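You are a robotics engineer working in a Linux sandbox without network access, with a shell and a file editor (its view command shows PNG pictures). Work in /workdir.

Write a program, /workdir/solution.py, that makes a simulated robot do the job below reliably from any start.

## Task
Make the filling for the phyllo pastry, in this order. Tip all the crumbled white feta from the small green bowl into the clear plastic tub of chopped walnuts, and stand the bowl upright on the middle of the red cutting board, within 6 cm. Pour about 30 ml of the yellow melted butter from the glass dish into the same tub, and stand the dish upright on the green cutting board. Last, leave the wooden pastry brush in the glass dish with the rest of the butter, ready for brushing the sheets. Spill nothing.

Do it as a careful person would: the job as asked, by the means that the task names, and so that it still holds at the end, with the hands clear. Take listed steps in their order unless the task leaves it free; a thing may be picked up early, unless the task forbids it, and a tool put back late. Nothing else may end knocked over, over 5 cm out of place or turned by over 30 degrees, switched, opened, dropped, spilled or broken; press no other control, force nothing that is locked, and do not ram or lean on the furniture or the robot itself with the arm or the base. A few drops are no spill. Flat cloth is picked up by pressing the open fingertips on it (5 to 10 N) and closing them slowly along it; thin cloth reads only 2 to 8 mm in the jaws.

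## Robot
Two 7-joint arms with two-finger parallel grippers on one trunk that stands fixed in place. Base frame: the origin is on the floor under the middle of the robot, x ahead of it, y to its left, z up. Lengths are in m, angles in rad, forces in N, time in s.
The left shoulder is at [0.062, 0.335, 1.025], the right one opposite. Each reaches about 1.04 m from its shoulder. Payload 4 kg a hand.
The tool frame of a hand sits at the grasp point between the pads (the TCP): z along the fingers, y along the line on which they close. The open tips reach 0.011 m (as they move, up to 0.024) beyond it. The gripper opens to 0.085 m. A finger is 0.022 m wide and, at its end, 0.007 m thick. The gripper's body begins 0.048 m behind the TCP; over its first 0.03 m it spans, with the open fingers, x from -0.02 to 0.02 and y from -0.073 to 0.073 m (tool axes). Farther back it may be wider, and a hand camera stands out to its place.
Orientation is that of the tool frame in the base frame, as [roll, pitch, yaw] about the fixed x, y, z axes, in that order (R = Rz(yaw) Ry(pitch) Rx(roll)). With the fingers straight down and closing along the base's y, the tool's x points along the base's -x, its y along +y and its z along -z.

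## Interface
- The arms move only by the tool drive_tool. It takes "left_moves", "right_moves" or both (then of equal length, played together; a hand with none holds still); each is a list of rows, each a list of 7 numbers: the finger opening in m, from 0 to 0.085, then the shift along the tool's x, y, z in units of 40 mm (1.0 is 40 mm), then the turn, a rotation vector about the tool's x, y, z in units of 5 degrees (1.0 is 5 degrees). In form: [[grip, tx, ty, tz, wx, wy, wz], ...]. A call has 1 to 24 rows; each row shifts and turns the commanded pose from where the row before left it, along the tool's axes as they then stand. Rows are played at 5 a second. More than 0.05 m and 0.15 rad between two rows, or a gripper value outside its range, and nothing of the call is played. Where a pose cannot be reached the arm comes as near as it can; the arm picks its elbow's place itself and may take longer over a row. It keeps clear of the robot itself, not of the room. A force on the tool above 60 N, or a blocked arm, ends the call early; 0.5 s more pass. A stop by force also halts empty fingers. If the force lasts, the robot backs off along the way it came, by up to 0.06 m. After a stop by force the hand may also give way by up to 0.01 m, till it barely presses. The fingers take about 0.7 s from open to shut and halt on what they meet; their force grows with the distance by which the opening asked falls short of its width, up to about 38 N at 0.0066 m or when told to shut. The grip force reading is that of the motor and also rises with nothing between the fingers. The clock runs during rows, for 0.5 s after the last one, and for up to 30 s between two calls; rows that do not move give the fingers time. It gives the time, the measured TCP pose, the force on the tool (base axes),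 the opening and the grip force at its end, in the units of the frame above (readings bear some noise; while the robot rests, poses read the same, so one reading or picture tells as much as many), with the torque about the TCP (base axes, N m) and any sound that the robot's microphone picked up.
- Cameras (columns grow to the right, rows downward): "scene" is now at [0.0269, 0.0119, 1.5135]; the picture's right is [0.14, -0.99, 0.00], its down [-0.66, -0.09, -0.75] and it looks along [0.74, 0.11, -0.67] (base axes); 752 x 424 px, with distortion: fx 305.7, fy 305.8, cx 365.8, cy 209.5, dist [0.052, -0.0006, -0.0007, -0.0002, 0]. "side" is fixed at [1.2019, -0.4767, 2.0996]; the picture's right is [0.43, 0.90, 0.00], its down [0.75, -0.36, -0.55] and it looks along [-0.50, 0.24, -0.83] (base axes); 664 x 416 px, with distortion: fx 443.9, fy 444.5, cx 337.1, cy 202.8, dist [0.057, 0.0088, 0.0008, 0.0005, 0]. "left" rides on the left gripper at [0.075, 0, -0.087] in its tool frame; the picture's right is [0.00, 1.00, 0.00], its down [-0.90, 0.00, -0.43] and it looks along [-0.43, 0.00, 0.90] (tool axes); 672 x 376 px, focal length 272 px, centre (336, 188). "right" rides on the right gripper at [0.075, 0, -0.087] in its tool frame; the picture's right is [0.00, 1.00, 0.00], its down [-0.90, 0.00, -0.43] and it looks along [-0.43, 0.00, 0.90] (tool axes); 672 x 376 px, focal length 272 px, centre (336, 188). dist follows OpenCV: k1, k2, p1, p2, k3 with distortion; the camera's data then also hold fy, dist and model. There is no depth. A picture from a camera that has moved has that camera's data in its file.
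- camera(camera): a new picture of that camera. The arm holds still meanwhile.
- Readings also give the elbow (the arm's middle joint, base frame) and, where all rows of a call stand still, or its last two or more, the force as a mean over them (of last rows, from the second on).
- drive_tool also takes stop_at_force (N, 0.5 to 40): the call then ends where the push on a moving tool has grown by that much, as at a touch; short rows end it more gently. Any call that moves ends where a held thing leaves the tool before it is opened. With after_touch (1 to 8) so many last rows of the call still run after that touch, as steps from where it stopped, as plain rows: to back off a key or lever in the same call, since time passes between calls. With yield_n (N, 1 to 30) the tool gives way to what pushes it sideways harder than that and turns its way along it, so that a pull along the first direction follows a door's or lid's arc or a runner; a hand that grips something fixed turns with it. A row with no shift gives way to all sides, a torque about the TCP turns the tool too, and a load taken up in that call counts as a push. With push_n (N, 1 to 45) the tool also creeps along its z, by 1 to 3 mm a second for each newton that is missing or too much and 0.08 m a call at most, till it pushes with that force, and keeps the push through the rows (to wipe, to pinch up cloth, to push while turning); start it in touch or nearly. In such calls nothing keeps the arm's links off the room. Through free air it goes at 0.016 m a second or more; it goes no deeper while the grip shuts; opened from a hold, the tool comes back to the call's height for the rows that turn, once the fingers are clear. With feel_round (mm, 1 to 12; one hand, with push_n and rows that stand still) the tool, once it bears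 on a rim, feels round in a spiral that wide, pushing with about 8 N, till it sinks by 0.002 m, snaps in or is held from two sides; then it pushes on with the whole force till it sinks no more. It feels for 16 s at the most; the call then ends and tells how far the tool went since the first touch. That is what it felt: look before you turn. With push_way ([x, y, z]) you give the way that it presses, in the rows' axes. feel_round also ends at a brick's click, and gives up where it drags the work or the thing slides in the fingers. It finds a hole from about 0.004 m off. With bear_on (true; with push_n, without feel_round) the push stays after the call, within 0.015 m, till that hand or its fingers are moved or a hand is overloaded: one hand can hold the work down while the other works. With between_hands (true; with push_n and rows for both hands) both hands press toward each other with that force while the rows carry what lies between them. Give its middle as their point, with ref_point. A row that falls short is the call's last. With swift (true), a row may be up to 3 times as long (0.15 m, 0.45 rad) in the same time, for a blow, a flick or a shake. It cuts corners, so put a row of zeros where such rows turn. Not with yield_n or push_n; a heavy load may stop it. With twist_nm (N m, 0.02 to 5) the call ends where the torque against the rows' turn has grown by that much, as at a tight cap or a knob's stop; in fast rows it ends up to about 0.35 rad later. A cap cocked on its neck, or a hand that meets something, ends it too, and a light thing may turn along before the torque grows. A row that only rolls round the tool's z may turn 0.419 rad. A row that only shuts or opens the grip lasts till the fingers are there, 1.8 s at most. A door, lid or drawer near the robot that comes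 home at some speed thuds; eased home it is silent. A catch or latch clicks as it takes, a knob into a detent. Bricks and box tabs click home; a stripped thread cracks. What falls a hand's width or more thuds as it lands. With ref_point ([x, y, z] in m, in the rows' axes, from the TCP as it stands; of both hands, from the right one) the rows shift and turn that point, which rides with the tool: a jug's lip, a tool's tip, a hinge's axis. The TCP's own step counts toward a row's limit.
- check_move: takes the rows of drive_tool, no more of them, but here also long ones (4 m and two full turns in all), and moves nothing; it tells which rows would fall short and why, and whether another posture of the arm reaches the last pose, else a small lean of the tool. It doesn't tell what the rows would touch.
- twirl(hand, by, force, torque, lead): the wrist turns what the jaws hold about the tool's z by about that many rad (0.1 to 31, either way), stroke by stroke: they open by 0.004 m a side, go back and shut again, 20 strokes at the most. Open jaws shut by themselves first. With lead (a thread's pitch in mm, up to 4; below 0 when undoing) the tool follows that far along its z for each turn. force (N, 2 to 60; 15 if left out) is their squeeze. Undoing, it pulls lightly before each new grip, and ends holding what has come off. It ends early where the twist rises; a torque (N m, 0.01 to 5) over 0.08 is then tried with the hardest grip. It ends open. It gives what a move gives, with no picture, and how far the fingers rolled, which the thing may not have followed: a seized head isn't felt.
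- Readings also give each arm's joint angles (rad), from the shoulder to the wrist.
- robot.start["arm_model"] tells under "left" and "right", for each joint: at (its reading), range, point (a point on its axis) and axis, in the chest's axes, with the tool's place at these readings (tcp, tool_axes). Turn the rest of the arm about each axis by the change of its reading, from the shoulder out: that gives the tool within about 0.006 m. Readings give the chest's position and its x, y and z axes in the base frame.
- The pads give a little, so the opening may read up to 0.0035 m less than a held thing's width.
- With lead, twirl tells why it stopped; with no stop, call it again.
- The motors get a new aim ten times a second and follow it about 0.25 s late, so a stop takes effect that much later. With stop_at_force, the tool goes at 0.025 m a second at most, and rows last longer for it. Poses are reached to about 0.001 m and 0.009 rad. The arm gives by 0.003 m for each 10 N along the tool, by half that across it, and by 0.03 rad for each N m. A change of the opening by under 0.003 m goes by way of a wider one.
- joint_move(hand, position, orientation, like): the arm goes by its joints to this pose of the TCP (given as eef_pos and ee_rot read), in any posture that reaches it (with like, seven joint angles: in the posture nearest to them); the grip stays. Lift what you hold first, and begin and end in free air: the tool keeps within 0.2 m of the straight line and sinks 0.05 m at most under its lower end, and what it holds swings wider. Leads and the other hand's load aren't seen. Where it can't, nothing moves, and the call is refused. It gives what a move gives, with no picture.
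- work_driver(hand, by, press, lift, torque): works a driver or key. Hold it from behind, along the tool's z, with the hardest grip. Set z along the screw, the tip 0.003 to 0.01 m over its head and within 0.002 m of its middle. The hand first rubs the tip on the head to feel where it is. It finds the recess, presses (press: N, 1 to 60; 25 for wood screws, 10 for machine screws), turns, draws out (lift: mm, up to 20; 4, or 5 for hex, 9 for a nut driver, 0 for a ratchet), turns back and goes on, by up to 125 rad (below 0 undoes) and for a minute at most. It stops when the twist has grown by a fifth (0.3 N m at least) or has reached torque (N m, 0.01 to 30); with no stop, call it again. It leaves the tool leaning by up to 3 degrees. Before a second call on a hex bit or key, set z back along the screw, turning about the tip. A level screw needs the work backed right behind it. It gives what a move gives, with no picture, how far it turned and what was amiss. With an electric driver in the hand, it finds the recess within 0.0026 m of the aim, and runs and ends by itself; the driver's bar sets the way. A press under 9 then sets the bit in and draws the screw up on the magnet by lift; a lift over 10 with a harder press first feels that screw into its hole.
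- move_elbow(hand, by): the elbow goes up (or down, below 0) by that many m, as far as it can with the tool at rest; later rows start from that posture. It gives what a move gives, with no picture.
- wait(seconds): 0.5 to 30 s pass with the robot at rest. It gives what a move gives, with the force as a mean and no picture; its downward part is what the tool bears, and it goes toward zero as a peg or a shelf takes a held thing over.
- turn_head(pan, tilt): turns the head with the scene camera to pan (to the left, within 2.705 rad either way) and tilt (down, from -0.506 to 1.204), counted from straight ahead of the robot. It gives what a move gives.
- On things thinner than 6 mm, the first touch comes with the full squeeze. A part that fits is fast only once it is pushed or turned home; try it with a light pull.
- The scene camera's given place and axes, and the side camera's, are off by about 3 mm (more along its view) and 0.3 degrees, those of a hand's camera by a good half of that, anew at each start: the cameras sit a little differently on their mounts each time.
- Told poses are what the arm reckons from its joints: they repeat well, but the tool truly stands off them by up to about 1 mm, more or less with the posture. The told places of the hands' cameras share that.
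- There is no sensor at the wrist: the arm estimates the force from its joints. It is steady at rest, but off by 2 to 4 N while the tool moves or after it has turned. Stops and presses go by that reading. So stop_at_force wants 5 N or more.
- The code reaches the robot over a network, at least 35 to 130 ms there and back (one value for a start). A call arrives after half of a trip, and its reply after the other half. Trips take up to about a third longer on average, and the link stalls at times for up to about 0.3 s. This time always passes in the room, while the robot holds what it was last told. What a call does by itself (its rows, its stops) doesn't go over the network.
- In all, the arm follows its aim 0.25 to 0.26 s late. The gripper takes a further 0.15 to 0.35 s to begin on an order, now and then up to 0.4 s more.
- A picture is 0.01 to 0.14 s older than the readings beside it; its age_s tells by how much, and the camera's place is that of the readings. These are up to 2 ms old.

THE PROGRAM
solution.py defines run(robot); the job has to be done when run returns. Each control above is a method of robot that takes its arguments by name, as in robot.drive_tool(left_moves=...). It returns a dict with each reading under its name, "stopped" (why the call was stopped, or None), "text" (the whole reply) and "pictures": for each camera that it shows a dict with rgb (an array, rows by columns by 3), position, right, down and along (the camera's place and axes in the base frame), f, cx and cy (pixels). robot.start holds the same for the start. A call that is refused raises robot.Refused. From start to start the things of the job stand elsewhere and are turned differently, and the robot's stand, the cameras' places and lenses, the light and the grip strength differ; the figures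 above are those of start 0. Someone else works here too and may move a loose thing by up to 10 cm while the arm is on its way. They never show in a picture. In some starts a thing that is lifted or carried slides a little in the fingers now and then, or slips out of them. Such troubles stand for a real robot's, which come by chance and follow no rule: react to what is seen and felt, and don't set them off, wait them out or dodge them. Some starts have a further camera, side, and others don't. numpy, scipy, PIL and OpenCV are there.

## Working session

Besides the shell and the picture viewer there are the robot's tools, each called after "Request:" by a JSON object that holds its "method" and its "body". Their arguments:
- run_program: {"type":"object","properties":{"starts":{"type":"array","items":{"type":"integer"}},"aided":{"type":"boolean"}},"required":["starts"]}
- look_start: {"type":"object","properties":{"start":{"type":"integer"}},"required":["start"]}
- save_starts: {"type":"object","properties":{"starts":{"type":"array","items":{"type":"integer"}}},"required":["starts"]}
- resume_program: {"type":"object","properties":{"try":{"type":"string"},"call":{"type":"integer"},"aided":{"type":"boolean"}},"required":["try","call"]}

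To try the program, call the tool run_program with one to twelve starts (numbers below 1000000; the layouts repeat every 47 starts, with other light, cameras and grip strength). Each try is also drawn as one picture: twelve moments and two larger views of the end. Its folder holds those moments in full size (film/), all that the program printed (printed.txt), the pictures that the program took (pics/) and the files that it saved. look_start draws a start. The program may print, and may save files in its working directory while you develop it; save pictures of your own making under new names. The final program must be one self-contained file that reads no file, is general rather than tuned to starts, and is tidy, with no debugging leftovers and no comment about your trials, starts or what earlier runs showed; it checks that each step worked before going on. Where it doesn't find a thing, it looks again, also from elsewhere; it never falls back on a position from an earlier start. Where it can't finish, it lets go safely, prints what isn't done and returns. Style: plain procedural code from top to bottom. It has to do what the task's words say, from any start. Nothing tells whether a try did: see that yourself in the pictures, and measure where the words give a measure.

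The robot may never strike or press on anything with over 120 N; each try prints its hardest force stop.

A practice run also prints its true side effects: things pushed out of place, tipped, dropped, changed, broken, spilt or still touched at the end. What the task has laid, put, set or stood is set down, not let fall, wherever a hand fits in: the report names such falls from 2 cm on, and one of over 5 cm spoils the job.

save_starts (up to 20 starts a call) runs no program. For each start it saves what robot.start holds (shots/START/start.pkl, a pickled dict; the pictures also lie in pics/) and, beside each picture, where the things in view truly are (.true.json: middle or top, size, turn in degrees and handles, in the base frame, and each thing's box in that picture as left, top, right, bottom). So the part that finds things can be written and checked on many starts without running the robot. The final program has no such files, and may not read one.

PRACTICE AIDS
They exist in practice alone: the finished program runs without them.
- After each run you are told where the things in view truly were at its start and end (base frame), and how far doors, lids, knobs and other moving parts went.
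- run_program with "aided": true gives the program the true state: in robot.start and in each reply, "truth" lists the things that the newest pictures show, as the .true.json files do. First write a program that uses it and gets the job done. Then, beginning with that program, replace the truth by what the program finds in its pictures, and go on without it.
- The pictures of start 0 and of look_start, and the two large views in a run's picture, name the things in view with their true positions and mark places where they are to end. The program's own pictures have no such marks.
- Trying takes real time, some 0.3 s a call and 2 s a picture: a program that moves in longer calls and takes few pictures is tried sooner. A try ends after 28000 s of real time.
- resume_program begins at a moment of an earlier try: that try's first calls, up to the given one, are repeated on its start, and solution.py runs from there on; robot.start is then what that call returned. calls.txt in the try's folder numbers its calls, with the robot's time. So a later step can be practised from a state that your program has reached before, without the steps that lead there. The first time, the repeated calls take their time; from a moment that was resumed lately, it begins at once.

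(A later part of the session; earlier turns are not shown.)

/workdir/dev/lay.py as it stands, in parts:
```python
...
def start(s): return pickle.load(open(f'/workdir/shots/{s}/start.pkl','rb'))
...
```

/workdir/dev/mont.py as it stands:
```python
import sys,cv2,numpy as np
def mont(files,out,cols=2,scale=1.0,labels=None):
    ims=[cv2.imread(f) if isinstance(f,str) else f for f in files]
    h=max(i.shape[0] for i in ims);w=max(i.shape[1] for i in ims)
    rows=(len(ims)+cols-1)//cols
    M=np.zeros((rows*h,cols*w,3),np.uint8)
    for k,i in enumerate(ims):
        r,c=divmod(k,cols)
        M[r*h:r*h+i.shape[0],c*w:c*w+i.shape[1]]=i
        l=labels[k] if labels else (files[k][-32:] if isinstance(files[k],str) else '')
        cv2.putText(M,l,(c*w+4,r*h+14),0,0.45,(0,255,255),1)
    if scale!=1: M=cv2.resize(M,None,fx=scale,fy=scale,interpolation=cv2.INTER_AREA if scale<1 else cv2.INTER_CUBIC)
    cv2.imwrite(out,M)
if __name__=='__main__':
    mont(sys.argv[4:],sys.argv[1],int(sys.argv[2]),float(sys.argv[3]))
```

```bash
cd /workdir && cat > dev/lib0.py <<'E'
import numpy as np, cv2, pickle
from scipy.spatial.transform import Rotation as Rot
np.set_printoptions(precision=4, suppress=True, linewidth=160)
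S = {}
def unit(v):
    v = np.asarray(v, float); return v/np.linalg.norm(v)
def rot(v): return Rot.from_rotvec(v).as_matrix()
def note(r):
    S['last'] = r; return r
def init(robot):
    S['robot'] = robot; note(robot.start)
    S['grip'] = {h: (0.0 if robot.start[h+'_finger_force']>10 else min(0.085,robot.start[h+'_gripper_width'])) for h in ('left','right')}
def pose(h):
    r = S['last']
    return np.array(r[h+'_eef_pos']), Rot.from_euler('xyz', r[h+'_ee_rot']).as_matrix()
def aim(az, pitch, roll=0):
    """fingers toward azimuth az, pitch below level; camera on top"""
    z = np.array([np.cos(az)*np.cos(pitch), np.sin(az)*np.cos(pitch), -np.sin(pitch)])
    y = np.array([np.sin(az), -np.cos(az), 0])
    return np.column_stack([np.cross(y, z), y, z]) @ rot([0, 0, roll])
def rows_to(p, R, way, g, step=0.04, turn=0.12):
    rows = []
    for q, Q in way:
        q=np.asarray(q,float)
        w = Rot.from_matrix(R.T@Q).as_rotvec()
        n = int(max(1, np.ceil(np.linalg.norm(q-p)/step), np.ceil(np.linalg.norm(w)/turn)))
        for i in range(n):
            Ri = R@rot(w*i/n)
            rows.append([g, *(Ri.T@(q-p)/n/0.04), *(w/n/np.radians(5))])
        p, R = q, Q
    return [[float(x) for x in r] for r in rows]
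def go(h, way, step=0.04, turn=0.12, g=None, **kw):
    if g is not None: S['grip'][h] = g
    rows = rows_to(*pose(h), way, S['grip'][h], step, turn)
    for i in range(0, len(rows), 24):
        r = note(S['robot'].drive_tool(**{h+'_moves': rows[i:i+24]}, **kw))
        if r['stopped']:
            print('STOPPED', r['stopped']); break
    p, R = pose(h)
    print('go', h, 't', r['time_s'], p, 'err', np.round((p-way[-1][0])*1000,1), np.round(np.degrees(Rot.from_matrix(R@way[-1][1].T).as_rotvec()),2), 'q', r[h+'_joint angles'], 'F', r[h+'_contact_force'], 'w', r[h+'_gripper_width'])
    return r
def grip(h, g, n=1):
    S['grip'][h] = g
    r = note(S['robot'].drive_tool(**{h+'_moves': [[g,0,0,0,0,0,0]]*n}))
    print('grip', h, r['time_s'], r[h+'_gripper_width'], r[h+'_finger_force'], r[h+'_contact_force'], r[h+'_ft_torque'], r['stopped'])
    return r
def cam(c):
    r = S['robot'].camera(camera=c)
    if 'truth' in r: S['truth'] = r['truth']
    return r
CAM = np.array([0.075, 0, -0.087]); LOOK = unit([-0.43, 0, 0.903])
def view(target, az, pitch, dist, roll=0):
    R = aim(az, pitch, roll)
    return np.asarray(target) - R@LOOK*dist - R@CAM, R
SH = {'left': np.array([0.06, 0.33, 1.025]), 'right': np.array([0.06, -0.33, 1.025])}
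def azim(h, p): return np.arctan2(p[1]-SH[h][1], p[0]-SH[h][0])
def things(r):
    t = r['truth']
    if isinstance(t, dict) and 'things' in t: t = t['things']
    return {x['name']: x for x in t}
D = np.radians
E
cat > dev/e1.py <<'E'
def run(robot):
    init(robot)
    print(str(robot.start['truth'])[:600])
    T = things(robot.start)
    c = lambda n: np.array(T[n]['centre'])
    first = True
    for h, n in (('right','pinch bowl'),('left','butter dish')):
        az = azim(h, c(n))
        p, R = view(c(n), az, D(55), 0.25)
        r = robot.check_move(**{h+'_moves': rows_to(*pose(h), [(p,R)], 0.085, 1, 1)})
        print(r.keys()); print(r['text'])
        r = note(robot.joint_move(hand=h, position=list(p), orientation=list(Rot.from_matrix(R).as_euler('xyz'))))
        if first: print(r.keys()); print(r['text'])
        r = cam(h)
        if first: print(r.keys()); print(r['text'])
        r = go(h, [view(c(n), az, D(55), 0.19)]); cam(h)
        if first: print(r.keys(), r['pictures'].keys()); print(r['text'])
        first = False
        go(h, [view(c(n), az, D(20), 0.21)]); cam(h)
        p = c(n) - 0.12*np.array([np.cos(az), np.sin(az), 0]); p[2] = 1.03
        go(h, [(p, aim(az, D(10)))]); cam(h)
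        p[2] = 1.05
        go(h, [(p, aim(az, D(10)))]); 
        go(h, [(p, aim(az, D(10), D(90)))]); cam(h)
        p[2] = 1.25
        go(h, [(p, aim(az, D(10), D(90)))]); 
        go(h, [(p, aim(az, D(30)))]); 
        s = 1 if h == 'left' else -1
        go(h, [([0.5, s*0.55, 1.25], aim(s*0.4, D(70)))])
    cam('scene')
    go('right', [view(c('pastry brush'), azim('right', c('pastry brush')), D(64.5), 0.25)]); cam('right')
    go('right', [view(c('pastry brush'), D(-153+90), D(90), 0.25)]); cam('right')
    go('right', [([0.5, -0.55, 1.25], aim(-0.4, D(70)))])
    go('left', [view(c('deli tub'), azim('left', c('deli tub')), D(80), 0.25)]); cam('left')
    go('left', [view(c('deli tub'), azim('left', c('deli tub')), D(65), 0.21)]); cam('left')
E
cat dev/lib0.py dev/e1.py > solution.py
```

```text
(no output)
```

Request:
{"method": "run_program", "body": {"starts": [3], "aided": true}}

```text
start 3: the program ran to its end; ended at 64 s after 40 calls; force stops 0; side effects: none; picture: runs/003_start3/film.png
truly, at the start (base frame, m): pinch bowl middle [0.822, -0.243, 0.968], turned -1.0 degrees; deli tub middle [0.452, 0.204, 0.982], turned 90.0 degrees; red cutting board top [0.474, -0.089, 0.952], turned 82.0 degrees; butter dish middle [0.8, 0.027, 0.968], turned -180.0 degrees; green cutting board top [0.603, 0.565, 0.956], turned 90.0 degrees; pastry brush middle [0.445, -0.053, 0.957], turned -153.0 degrees; rear right hob knob middle [0.529, 0.333, 0.956], turned to 0.0 degrees (shut 0.0, open 240.0); serving spoon middle [0.588, -0.384, 0.95], turned -17.0 degrees; cutting board middle [0.474, -0.069, 0.946], turned 82.0 degrees
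truly, at the end (base frame, m): pinch bowl middle [0.822, -0.243, 0.968], turned -1.0 degrees; deli tub middle [0.452, 0.204, 0.982], turned 90.0 degrees; red cutting board top [0.474, -0.089, 0.952], turned 82.0 degrees; butter dish middle [0.8, 0.027, 0.968], turned -180.0 degrees; green cutting board top [0.603, 0.565, 0.956], turned 90.0 degrees; pastry brush middle [0.445, -0.053, 0.957], turned -153.0 degrees; rear right hob knob middle [0.529, 0.333, 0.956], turned to 0.0 degrees (shut 0.0, open 240.0); rear left hob knob middle [0.614, 0.334, 0.956], turned to 0.0 degrees (shut 0.0, open 240.0); cutting board middle [0.474, -0.069, 0.946], turned 82.0 degrees; serving spoon middle [0.588, -0.384, 0.95], turned -17.0 degrees; front left hob knob middle [0.745, 0.333, 0.956], turned to 0.0 degrees (shut 0.0, open 240.0); cutting board middle [0.603, 0.577, 0.95], turned 91.0 degrees; front right hob knob middle [0.824, 0.332, 0.956], turned to 0.0 degrees (shut 0.0, open 240.0)
truly, parts that move: rear right hob knob turns from 0 (shut) to 240 (open) degrees: 0 at the start, 0 to 0 on the way, 0 at the end; kitchen scale tare button slides from 0 (shut) to 2 (open) mm: -0 at the start, -0 to -0 on the way, -0 at the end; cutlery drawer slides from 0 (shut) to 320 (open) mm: 0 at the start, 0 to 0 on the way, 0 at the end; front left hob knob turns from 0 (shut) to 240 (open) degrees: 0 at the start, 0 to 0 on the way, 0 at the end; front right hob knob turns from 0 (shut) to 240 (open) degrees: 0 at the start, 0 to 0 on the way, 0 at the end; rear left hob knob turns from 0 (shut) to 240 (open) degrees: 0 at the start, 0 to 0 on the way, 0 at the end
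852
go right t 21.4 [ 0.7031 -0.2567  1.2495] err [ 0.3 -0.1 -0.5] [-0.27 -0.31 -0.11] q [-0.775, 0.405, -1.306, 1.506, 1.044, 0.62, -0.768] F [1.1, 1.5, 1.4] w 0.0852
go right t 23.9 [ 0.5007 -0.5501  1.2502] err [ 0.7 -0.1  0.2] [ 0.18 -0.2   0.32] q [-1.19, 0.483, -1.442, 0.988, 0.661, 1.693, -0.34] F [2.1, 1.2, 1.7] w 0.0852
dict_keys(['stopped', 'text', 'every row is in reach', 'truth', 'pictures'])
every row is in reach
go left t 32.7 [0.7602 0.0434 1.0412] err [0.  0.1 0.1] [-0.03  0.13 -0.07] q [0.607, 0.717, 0.48, 1.058, -0.466, 0.84, 0.269] F [2.0, 0.5, 3.3] w 0.0852
go left t 34.9 [0.716  0.0626 1.0177] err [0.4 1.  0.2] [0.32 0.22 0.15] q [0.082, 0.63, -0.438, 1.909, -0.248, -0.607, 0.428] F [1.7, 0.0, 2.0] w 0.0852
go left t 36.0 [0.6892 0.0711 1.0295] err [ 0.3 -1.4 -0.5] [-0.14  0.07  0.02] q [0.045, 0.682, -0.483, 2.079, -0.11, -0.979, 0.346] F [0.6, 0.2, 1.3] w 0.0852
go left t 36.8 [0.6885 0.0732 1.05  ] err [-0.4  0.7  0. ] [-0.2  -0.03 -0.04] q [0.035, 0.63, -0.489, 2.07, -0.122, -0.922, 0.34] F [1.3, 0.3, 1.7] w 0.0852
go left t 40.2 [0.6889 0.0723 1.0507] err [-0.  -0.2  0.7] [ 0.34 -0.22 -0.15] q [0.414, 0.564, 0.038, 2.082, 0.016, -0.902, 1.55] F [2.1, 0.5, 0.8] w 0.0852
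go left t 41.9 [0.6882 0.0742 1.25  ] err [-0.7  1.7  0. ] [ 0.2  -0.1  -0.03] q [0.414, 0.211, 0.038, 1.794, 0.056, -0.258, 1.513] F [0.0, 1.3, -1.2] w 0.0852
go left t 45.3 [0.6897 0.0717 1.2499] err [ 0.8 -0.8 -0.1] [-0.22  0.1   0.35] q [1.148, 0.344, 1.094, 1.45, -0.834, 0.571, 0.616] F [0.1, 0.4, 2.2] w 0.0852
go left t 48.5 [0.5012 0.5502 1.2494] err [ 1.2  0.2 -0.6] [-0.22  0.03 -0.18] q [0.295, 0.363, 1.34, 1.04, -0.546, 1.674, 0.428] F [1.5, -1.7, 4.1] w 0.0852
go right t 52.0 [ 0.4207 -0.0709  1.0957] err [ 0.4 -0.1 -0.5] [-0.3   0.28 -0.25] q [-0.632, 0.248, -1.504, 1.752, 0.407, 0.965, -0.361] F [1.2, 0.7, 2.3] w 0.0852
go right t 55.6 [ 0.4602 -0.0814  1.0954] err [ 0.5  0.5 -0.3] [ 0.27 -0.28 -0.03] q [0.098, 0.48, -0.792, 1.21, 0.337, 1.573, -1.927] F [0.6, 1.9, 2.5] w 0.0852
go right t 59.0 [ 0.5012 -0.55    1.25  ] err [1.2 0.  0. ] [ 0.03  0.3  -0.03] q [-0.977, 0.304, -0.806, 0.983, 0.276, 1.595, -0.113] F [1.3, 4.2, 1.4] w 0.0852
go left t 61.6 [0.4598 0.2014 1.1235] err [ 0.3 -0.2 -0.7] [ 0.29  0.24 -0.14] q [1.354, 0.264, 1.374, 1.515, -0.309, 1.412, 0.328] F [2.6, -0.4, 4.7] w 0.0852
go left t 63.4 [0.4237 0.2134 1.0823] err [-0.2  0.4  0.9] [-0.34 -0.11  0.09] q [1.543, -0.312, 0.935, 1.979, 0.445, 0.953, -0.456] F [1.8, -1.2, 4.4] w 0.0852
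```

```bash
cd /workdir && ls runs/003_start3 runs/003_start3/pics runs/003_start3/film | tr '\n' ' '; head -c 5500 runs/003_start3/printed.txt; head -8 runs/003_start3/calls.txt | cut -c1-200
```

```text
runs/003_start3: calls.txt film film.png pics printed.txt solution.py  runs/003_start3/film: 00_0s.png 01_7s.png 02_13s.png 03_18s.png 04_24s.png 05_32s.png 06_42s.png 07_49s.png 08_49s.png 09_56s.png 10_62s.png 11_64s.png  runs/003_start3/pics: 000_left.json 000_left.png 000_right.json 000_right.png 000_scene.json 000_scene.png 000_side.json 000_side.png 004_right.json 004_right.png 006_right.json 006_right.png 008_right.json 008_right.png 010_right.json 010_right.png 014_right.json 014_right.png 023_left.json 023_left.png 025_left.json 025_left.png 027_left.json 027_left.png 029_left.json 029_left.png 033_left.json 033_left.png 039_scene.json 039_scene.png 041_right.json 041_right.png 044_right.json 044_right.png 048_left.json 048_left.png 050_left.json 050_left.png [{'name': 'pinch bowl', 'centre': [0.822, -0.243, 0.968], 'size': [0.092, 0.09, 0.057], 'yaw': -1.0, 'tilt': 0, 'foot_top_z': [0.94, 0.997]}, {'name': 'deli tub', 'centre': [0.452, 0.204, 0.982], 'size': [0.119, 0.116, 0.084], 'yaw': 90.0, 'tilt': 0, 'foot_top_z': [0.94, 1.024]}, {'name': 'red cutting board', 'top': [0.474, -0.089, 0.952], 'size': [0.32, 0.26], 'yaw': 82.0}, {'name': 'butter dish', 'centre': [0.8, 0.027, 0.968], 'size': [0.125, 0.122, 0.056], 'yaw': -180.0, 'tilt': 0, 'foot_top_z': [0.94, 0.996]}, {'name': 'green cutting board', 'top': [0.603, 0.565, 0.956], 'size': [0.37, 0.2
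dict_keys(['stopped', 'text', 'right hand would fall short', 'truth', 'pictures'])
right hand would fall short: row 1, 2, 3, 4 (row 1: joint 6, 7 at its end (1 is at the shoulder); short by 0.02 m and 0.105 rad; another posture of the arm reaches the last pose)
dict_keys(['stopped', 'text', 'time_s', 'left_eef_pos', 'left_ee_rot', 'left_contact_force', 'left_ft_torque', 'left_gripper_width', 'left_finger_force', 'left_joint angles', 'left_elbow', 'right_eef_pos', 'right_ee_rot', 'right_contact_force', 'right_ft_torque', 'right_gripper_width', 'right_finger_force', 'right_joint angles', 'right_elbow', 'chest position', 'chest axes', 'head pan, tilt', 'truth', 'pictures'])
time_s: 7.0
left_eef_pos: [0.3346, 0.1712, 1.2743]
left_ee_rot: [-3.14, -0.002, -3.14]
left_contact_force: [0.1, 1.0, 0.4]
left_ft_torque: [-0.03, -0.01, 0.04]
left_gripper_width: 0.0852
left_finger_force: 0.1
left_joint angles: [0.419, 0.089, -0.119, 1.023, 0.01, 2.032, 2.608]
left_elbow: [0.0961, 0.3202, 1.4444]
right_eef_pos: [0.7693, -0.2484, 1.1001]
right_ee_rot: [3.138, -0.609, 0.117]
right_contact_force: [1.3, -0.4, 2.8]
right_ft_torque: [0.16, 0.54, 0.06]
right_gripper_width: 0.0852
right_finger_force: 0.0
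right_joint angles: [-0.169, 0.625, -0.578, 1.08, 0.485, 0.929, -0.276]
right_elbow: [0.2991, -0.3771, 1.368]
chest position: [0.0001, -0.0002, 1.0249]
chest axes: [[1.0, 0.0, 0.0], [0.0, 1.0, 0.0], [0.0, 0.0, 1.0]]
head pan, tilt: [0.391, 0.871]
dict_keys(['stopped', 'text', 'taken', 'truth', 'pictures'])
taken
go right t 8.1 [ 0.7795 -0.2481  1.0418] err [ 0.2 -0.2  0.7] [ 0.09 -0.17 -0.04] q [-0.162, 0.668, -0.534, 1.19, 0.515, 0.771, -0.323] F [1.7, 3.4, 2.2] w 0.0852
dict_keys(['stopped', 'text', 'time_s', 'left_eef_pos', 'left_ee_rot', 'left_contact_force', 'left_ft_torque', 'left_gripper_width', 'left_finger_force', 'left_joint angles', 'left_elbow', 'right_eef_pos', 'right_ee_rot', 'right_contact_force', 'right_ft_torque', 'right_gripper_width', 'right_finger_force', 'right_joint angles', 'right_elbow', "right joints allow a turn about the tool's z of", 'chest position', 'chest axes', 'head pan, tilt', 'truth', 'pictures']) dict_keys([])
time_s: 8.1
left_eef_pos: [0.3345, 0.1713, 1.2743]
left_ee_rot: [-3.14, -0.002, -3.14]
left_contact_force: [0.7, 0.7, 0.8]
left_ft_torque: [0.04, 0.05, 0.11]
left_gripper_width: 0.0852
left_finger_force: 0.1
left_joint angles: [0.419, 0.089, -0.119, 1.023, 0.01, 2.032, 2.608]
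left_elbow: [0.0961, 0.3202, 1.4444]
right_eef_pos: [0.7795, -0.2481, 1.0418]
right_ee_rot: [-3.14, -0.614, 0.112]
right_contact_force: [1.7, 3.4, 2.2]
right_ft_torque: [-0.41, 0.75, -0.03]
right_gripper_width: 0.0852
right_finger_force: 0.0
right_joint angles: [-0.162, 0.668, -0.534, 1.19, 0.515, 0.771, -0.323]
right_elbow: [0.3138, -0.3779, 1.3569]
right joints allow a turn about the tool's z of: [3.665, -3.665]
chest position: [0.0001, -0.0002, 1.0249]
chest axes: [[1.0, 0.0, 0.0], [0.0, 1.0, 0.0], [0.0, 0.0, 1.0]]
head pan, tilt: [0.391, 0.871]
go right t 10.6 [ 0.7315 -0.2538  1.0171] err [ 0.1 -0.5 -0.4] [ 0.05 -0.13  0.05] q [0.492, 0.574, 0.538, 2.049, 0.276, -0.691, -0.454] F [1.3, 0.8, 2.3] w 0.0852
go right t 11.7 [ 0.703  -0.2566  1.0296] err [ 0.2  0.  -0.4] [-0.07  0.58  0.04] q [0.52, 0.62, 0.565, 2.21, 0.145, -1.031, -0.375] F [2.5, 1.6, 1.0] w 0.0852
go right t 12.7 [ 0.7024 -0.256   1.0509] err [-0.4  0.6  0.9] [0.18 0.03 0.15] q [0.527, 0.569, 0.569, 2.201, 0.155, -0.986, -0.367] F [2.2, 1.6, 0.9] w 0.0852
go right t 16.1 [ 0.7021 -0.258   1.0497] err [-0.7 -1.4 -0.3] [ 0.26 -0.28 -0.4 ] q [0.175, 0.525, 0.082, 2.192, 0.012, -0.976, -1.621] F [0.7, 2.1, 1.7] w 0.0852
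go right t 17.9 [ 0.7026 -0.2549  1.2496] err [-0.2  1.7 -0.4] [-0.14  0.2   0.12] q [0.152, 0.14, 0.044, 1.881, 0.03, -0.274, -1.602] F [2.6, 0.3, 0.4] w 0.0852
go right t 21.4 [ 0.7031 -0.2567  1.2495] err [ 0.3 -0.1 -0.5] [-0.27 -0.31 -0.11] q [-0.775, 0.405, -1.306, 1.506, 1.044, 0.62, -0.768] F [1.1, 1.5, 1.4] w 0.0852
go right t 23.9 [ 0.5007 -0.5501  1.2502] err [ 0.7 -0.1  0.2] [ 0.18 -0.2   0.32] q [-1.19, 0.483, -1.442, 0.988, 0.661, 1.693, -0.34] F [2.1, 1.2, 1.7] w 0.0852
dict_keys(['stopped', 'text', 'every row is in reach', 'truth', 'pictures'])
every row is in reach
go left t 32.7 [0.7602 0.0434 1.0412] err [0.  0.1 0.1] [-0.03  0.13 -0.07] q [0.607, 0.717, 0.48, 1.058, -0.466, 0.84, 0.269] F [2.0, 0.5, 3.3] w 0.0852
go left t 34.9 [0.716  0.0626 1.0177] err [0.4 1.  0.2] [0.32 0.22 0.15] q [0.082, 0.63, -0.438, 1.909, -0.248, -0.607, 0.428] F [1.7, 0.0, 2.0] w 0.0852
go left t 36.0 [0.6892 0.0711 1.0295] err [ 0.3 -1.4 -0.5] [-0.14  0.07  0.02] q [0.045, 0.682, -0.483, 2.079, -0.11, -0.979, 0.346] F [0.6, 0.2, 1.3] w 0.0852
go left t 36.8 [0.6885 0.0732 1.05  ] err [-0.4  0.7  0. ] [-0.2  -0.03 -0.04] q [0.035, 0.63, -0.489, 2.07, -0.122, -0.922, 0.34] F [1.3, 0.3, 1.7] w 0.0852
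go left t 40.2 [0.6889 0.0723 1.0507] err [1 0.1 s check_move
2 7.0 s joint_move
3 7.1 s camera
4 8.1 s drive_tool
5 8.1 s camera
6 10.6 s drive_tool
7 10.7 s camera
8 11.7 s drive_tool
```

```bash
cd /workdir && P=runs/003_start3/pics; python3 dev/mont.py dev/m1.png 2 1 $P/00[468]_right.png $P/010_right.png $P/02[3579]_left.png; python3 dev/mont.py dev/m2.png 2 1 $P/014_right.png $P/033_left.png $P/04[14]_right.png $P/0{48,50}_left.png
```

```text
(no output)
```

View /workdir/dev/m1.png

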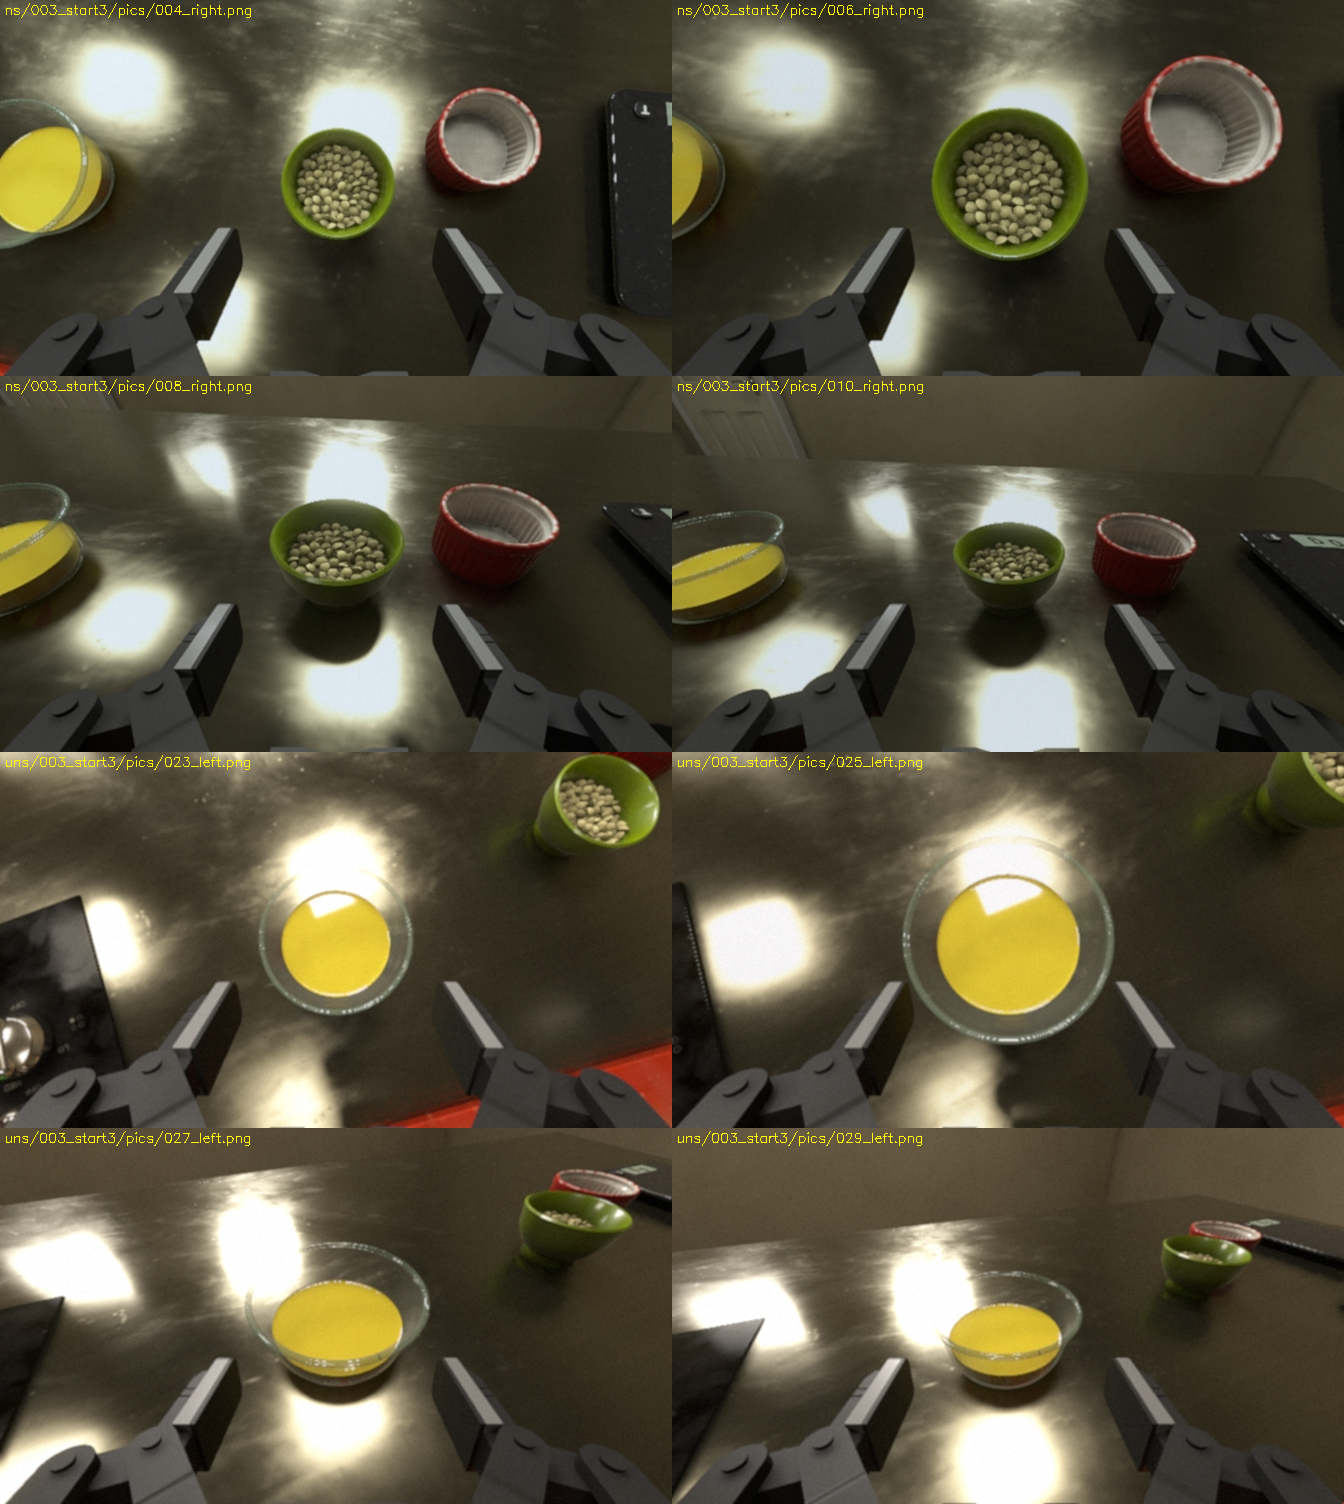

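View /workdir/dev/m2.png

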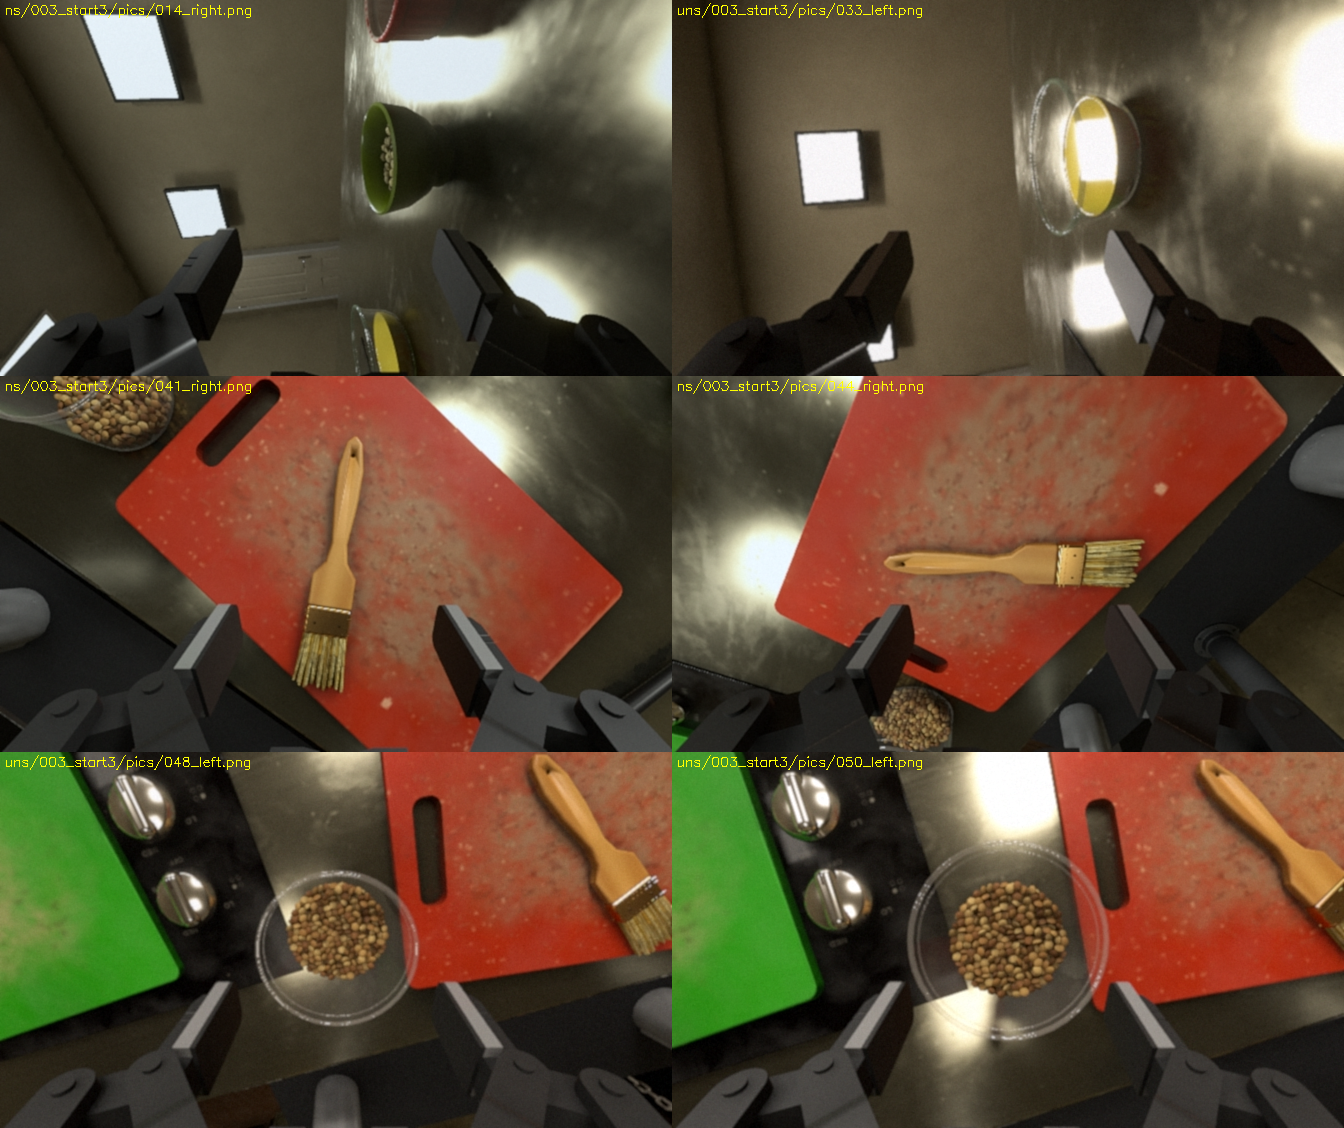

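```bash
cd /workdir && cat > dev/vt.py <<'E'
import json,cv2,numpy as np,sys
sys.path.insert(0,'/workdir/dev')
from mont import mont
np.set_printoptions(precision=4, suppress=True, linewidth=160)
def load(f):
    f=f.replace('.png','')
    p={k:(np.array(v) if isinstance(v,list) else v) for k,v in json.load(open(f+'.json')).items()}
    p['rgb']=cv2.imread(f+'.png')[...,::-1].copy()
    return p
def project(p,X):
    d=np.asarray(X,float)-p['position']
    z=d@p['along']; x=d@p['right']/z; y=d@p['down']/z
    if 'dist' in p:
        k1,k2,p1,p2,k3=p['dist']; r2=x*x+y*y; g=1+r2*(k1+r2*(k2+r2*k3))
        x,y=x*g+2*p1*x*y+p2*(r2+2*x*x),y*g+p1*(r2+2*y*y)+2*p2*x*y
    return np.stack([p['cx']+p['f']*x,p['cy']+p.get('fy',p['f'])*y],-1)
def sample(p,X,off=0.5):
    uv=(project(p,X)-off).astype(np.float32)
    return cv2.remap(p['rgb'],uv[...,0],uv[...,1],cv2.INTER_CUBIC)
E
cat > dev/t1.py <<'E'
from vt import *
P='runs/003_start3/pics/'
def sideview(f,c,gam=0.6):
    p=load(P+f); c=np.array([*c,0.94])
    d=c-p['position']; d[2]=0; d/=np.linalg.norm(d); u=np.array([d[1],-d[0],0])
    a,b=np.meshgrid(np.arange(-70,70,0.25)/1000,np.arange(80,-15,-0.25)/1000)
    im=sample(p,c+a[...,None]*u+b[...,None]*np.array([0,0,1]))[...,::-1]
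    im=(255*(im/255.)**gam).astype(np.uint8).copy()
    for x in range(0,140,10):
        for y in range(0,95,10): cv2.circle(im,(x*4,y*4),1,(0,0,255) if x==70 or y==80 else (255,0,255),-1)
    return im
mont([sideview('014_right',(0.822,-0.243)),sideview('029_left',(0.822,-0.243)),sideview('033_left',(0.8,0.027),0.9),sideview('029_left',(0.8,0.027),0.9)],'dev/m1.png')
def top(f,c,z):
    p=load(P+f); c=np.array([*c,z])
    a,b=np.meshgrid(np.arange(-70,70,0.25)/1000,np.arange(70,-70,-0.25)/1000)
    im=sample(p,c+a[...,None]*np.array([0,-1,0])+b[...,None]*np.array([1,0,0]))[...,::-1].copy()
    for x in range(0,140,10):
        cv2.circle(im,(x*4,280),1,(0,0,255),-1);cv2.circle(im,(280,x*4),1,(0,0,255),-1)
    return im
mont([top('006_right',(0.822,-0.243),0.996),top('025_left',(0.8,0.027),0.995),top('050_left',(0.452,0.204),1.023)],'dev/m2.png',3)
E
PYTHONPATH=dev python3 dev/t1.py
```

```text
Traceback (most recent call last):
  File "/workdir/dev/t1.py", line 1, in <module>
    from vt import *
  File "/workdir/dev/vt.py", line 1, in <module>
    import json,cv2,numpy as np,sys
ModuleNotFoundError: No module named 'cv2'
```

View /workdir/dev/m1.png

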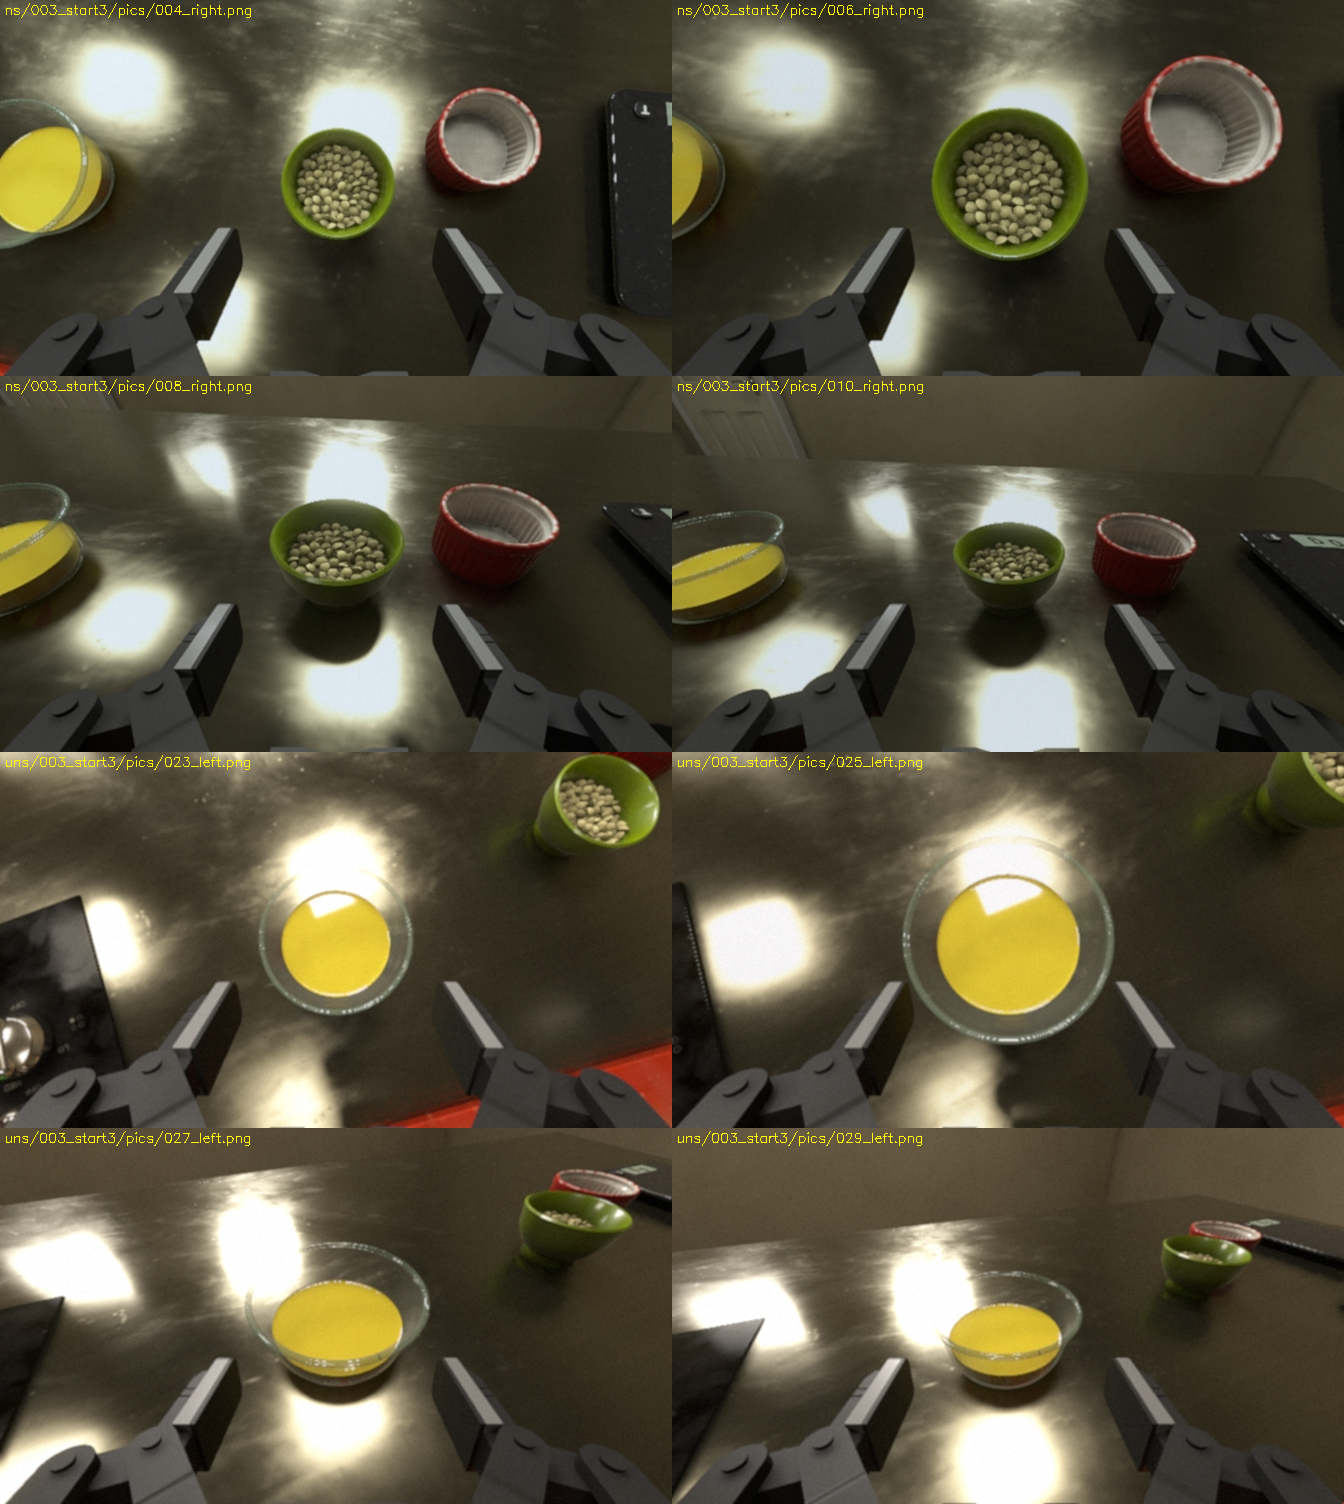

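View /workdir/dev/m2.png

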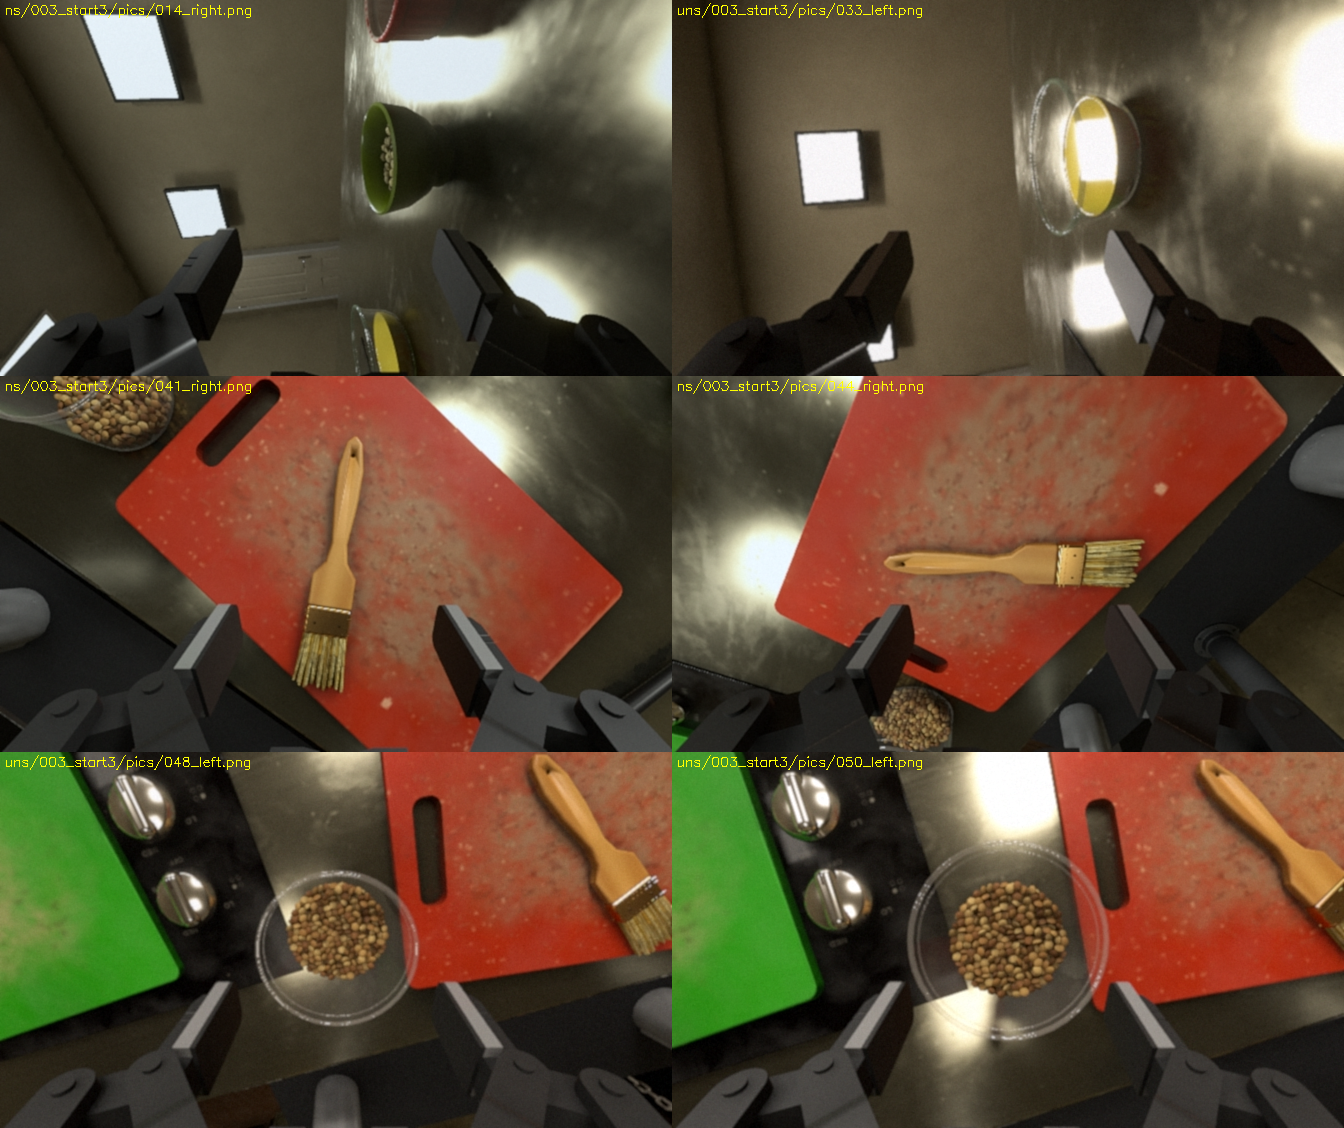

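```bash
cd /workdir && rm dev/m1.png dev/m2.png; python3 dev/t1.py
```

```text
(no output)
```

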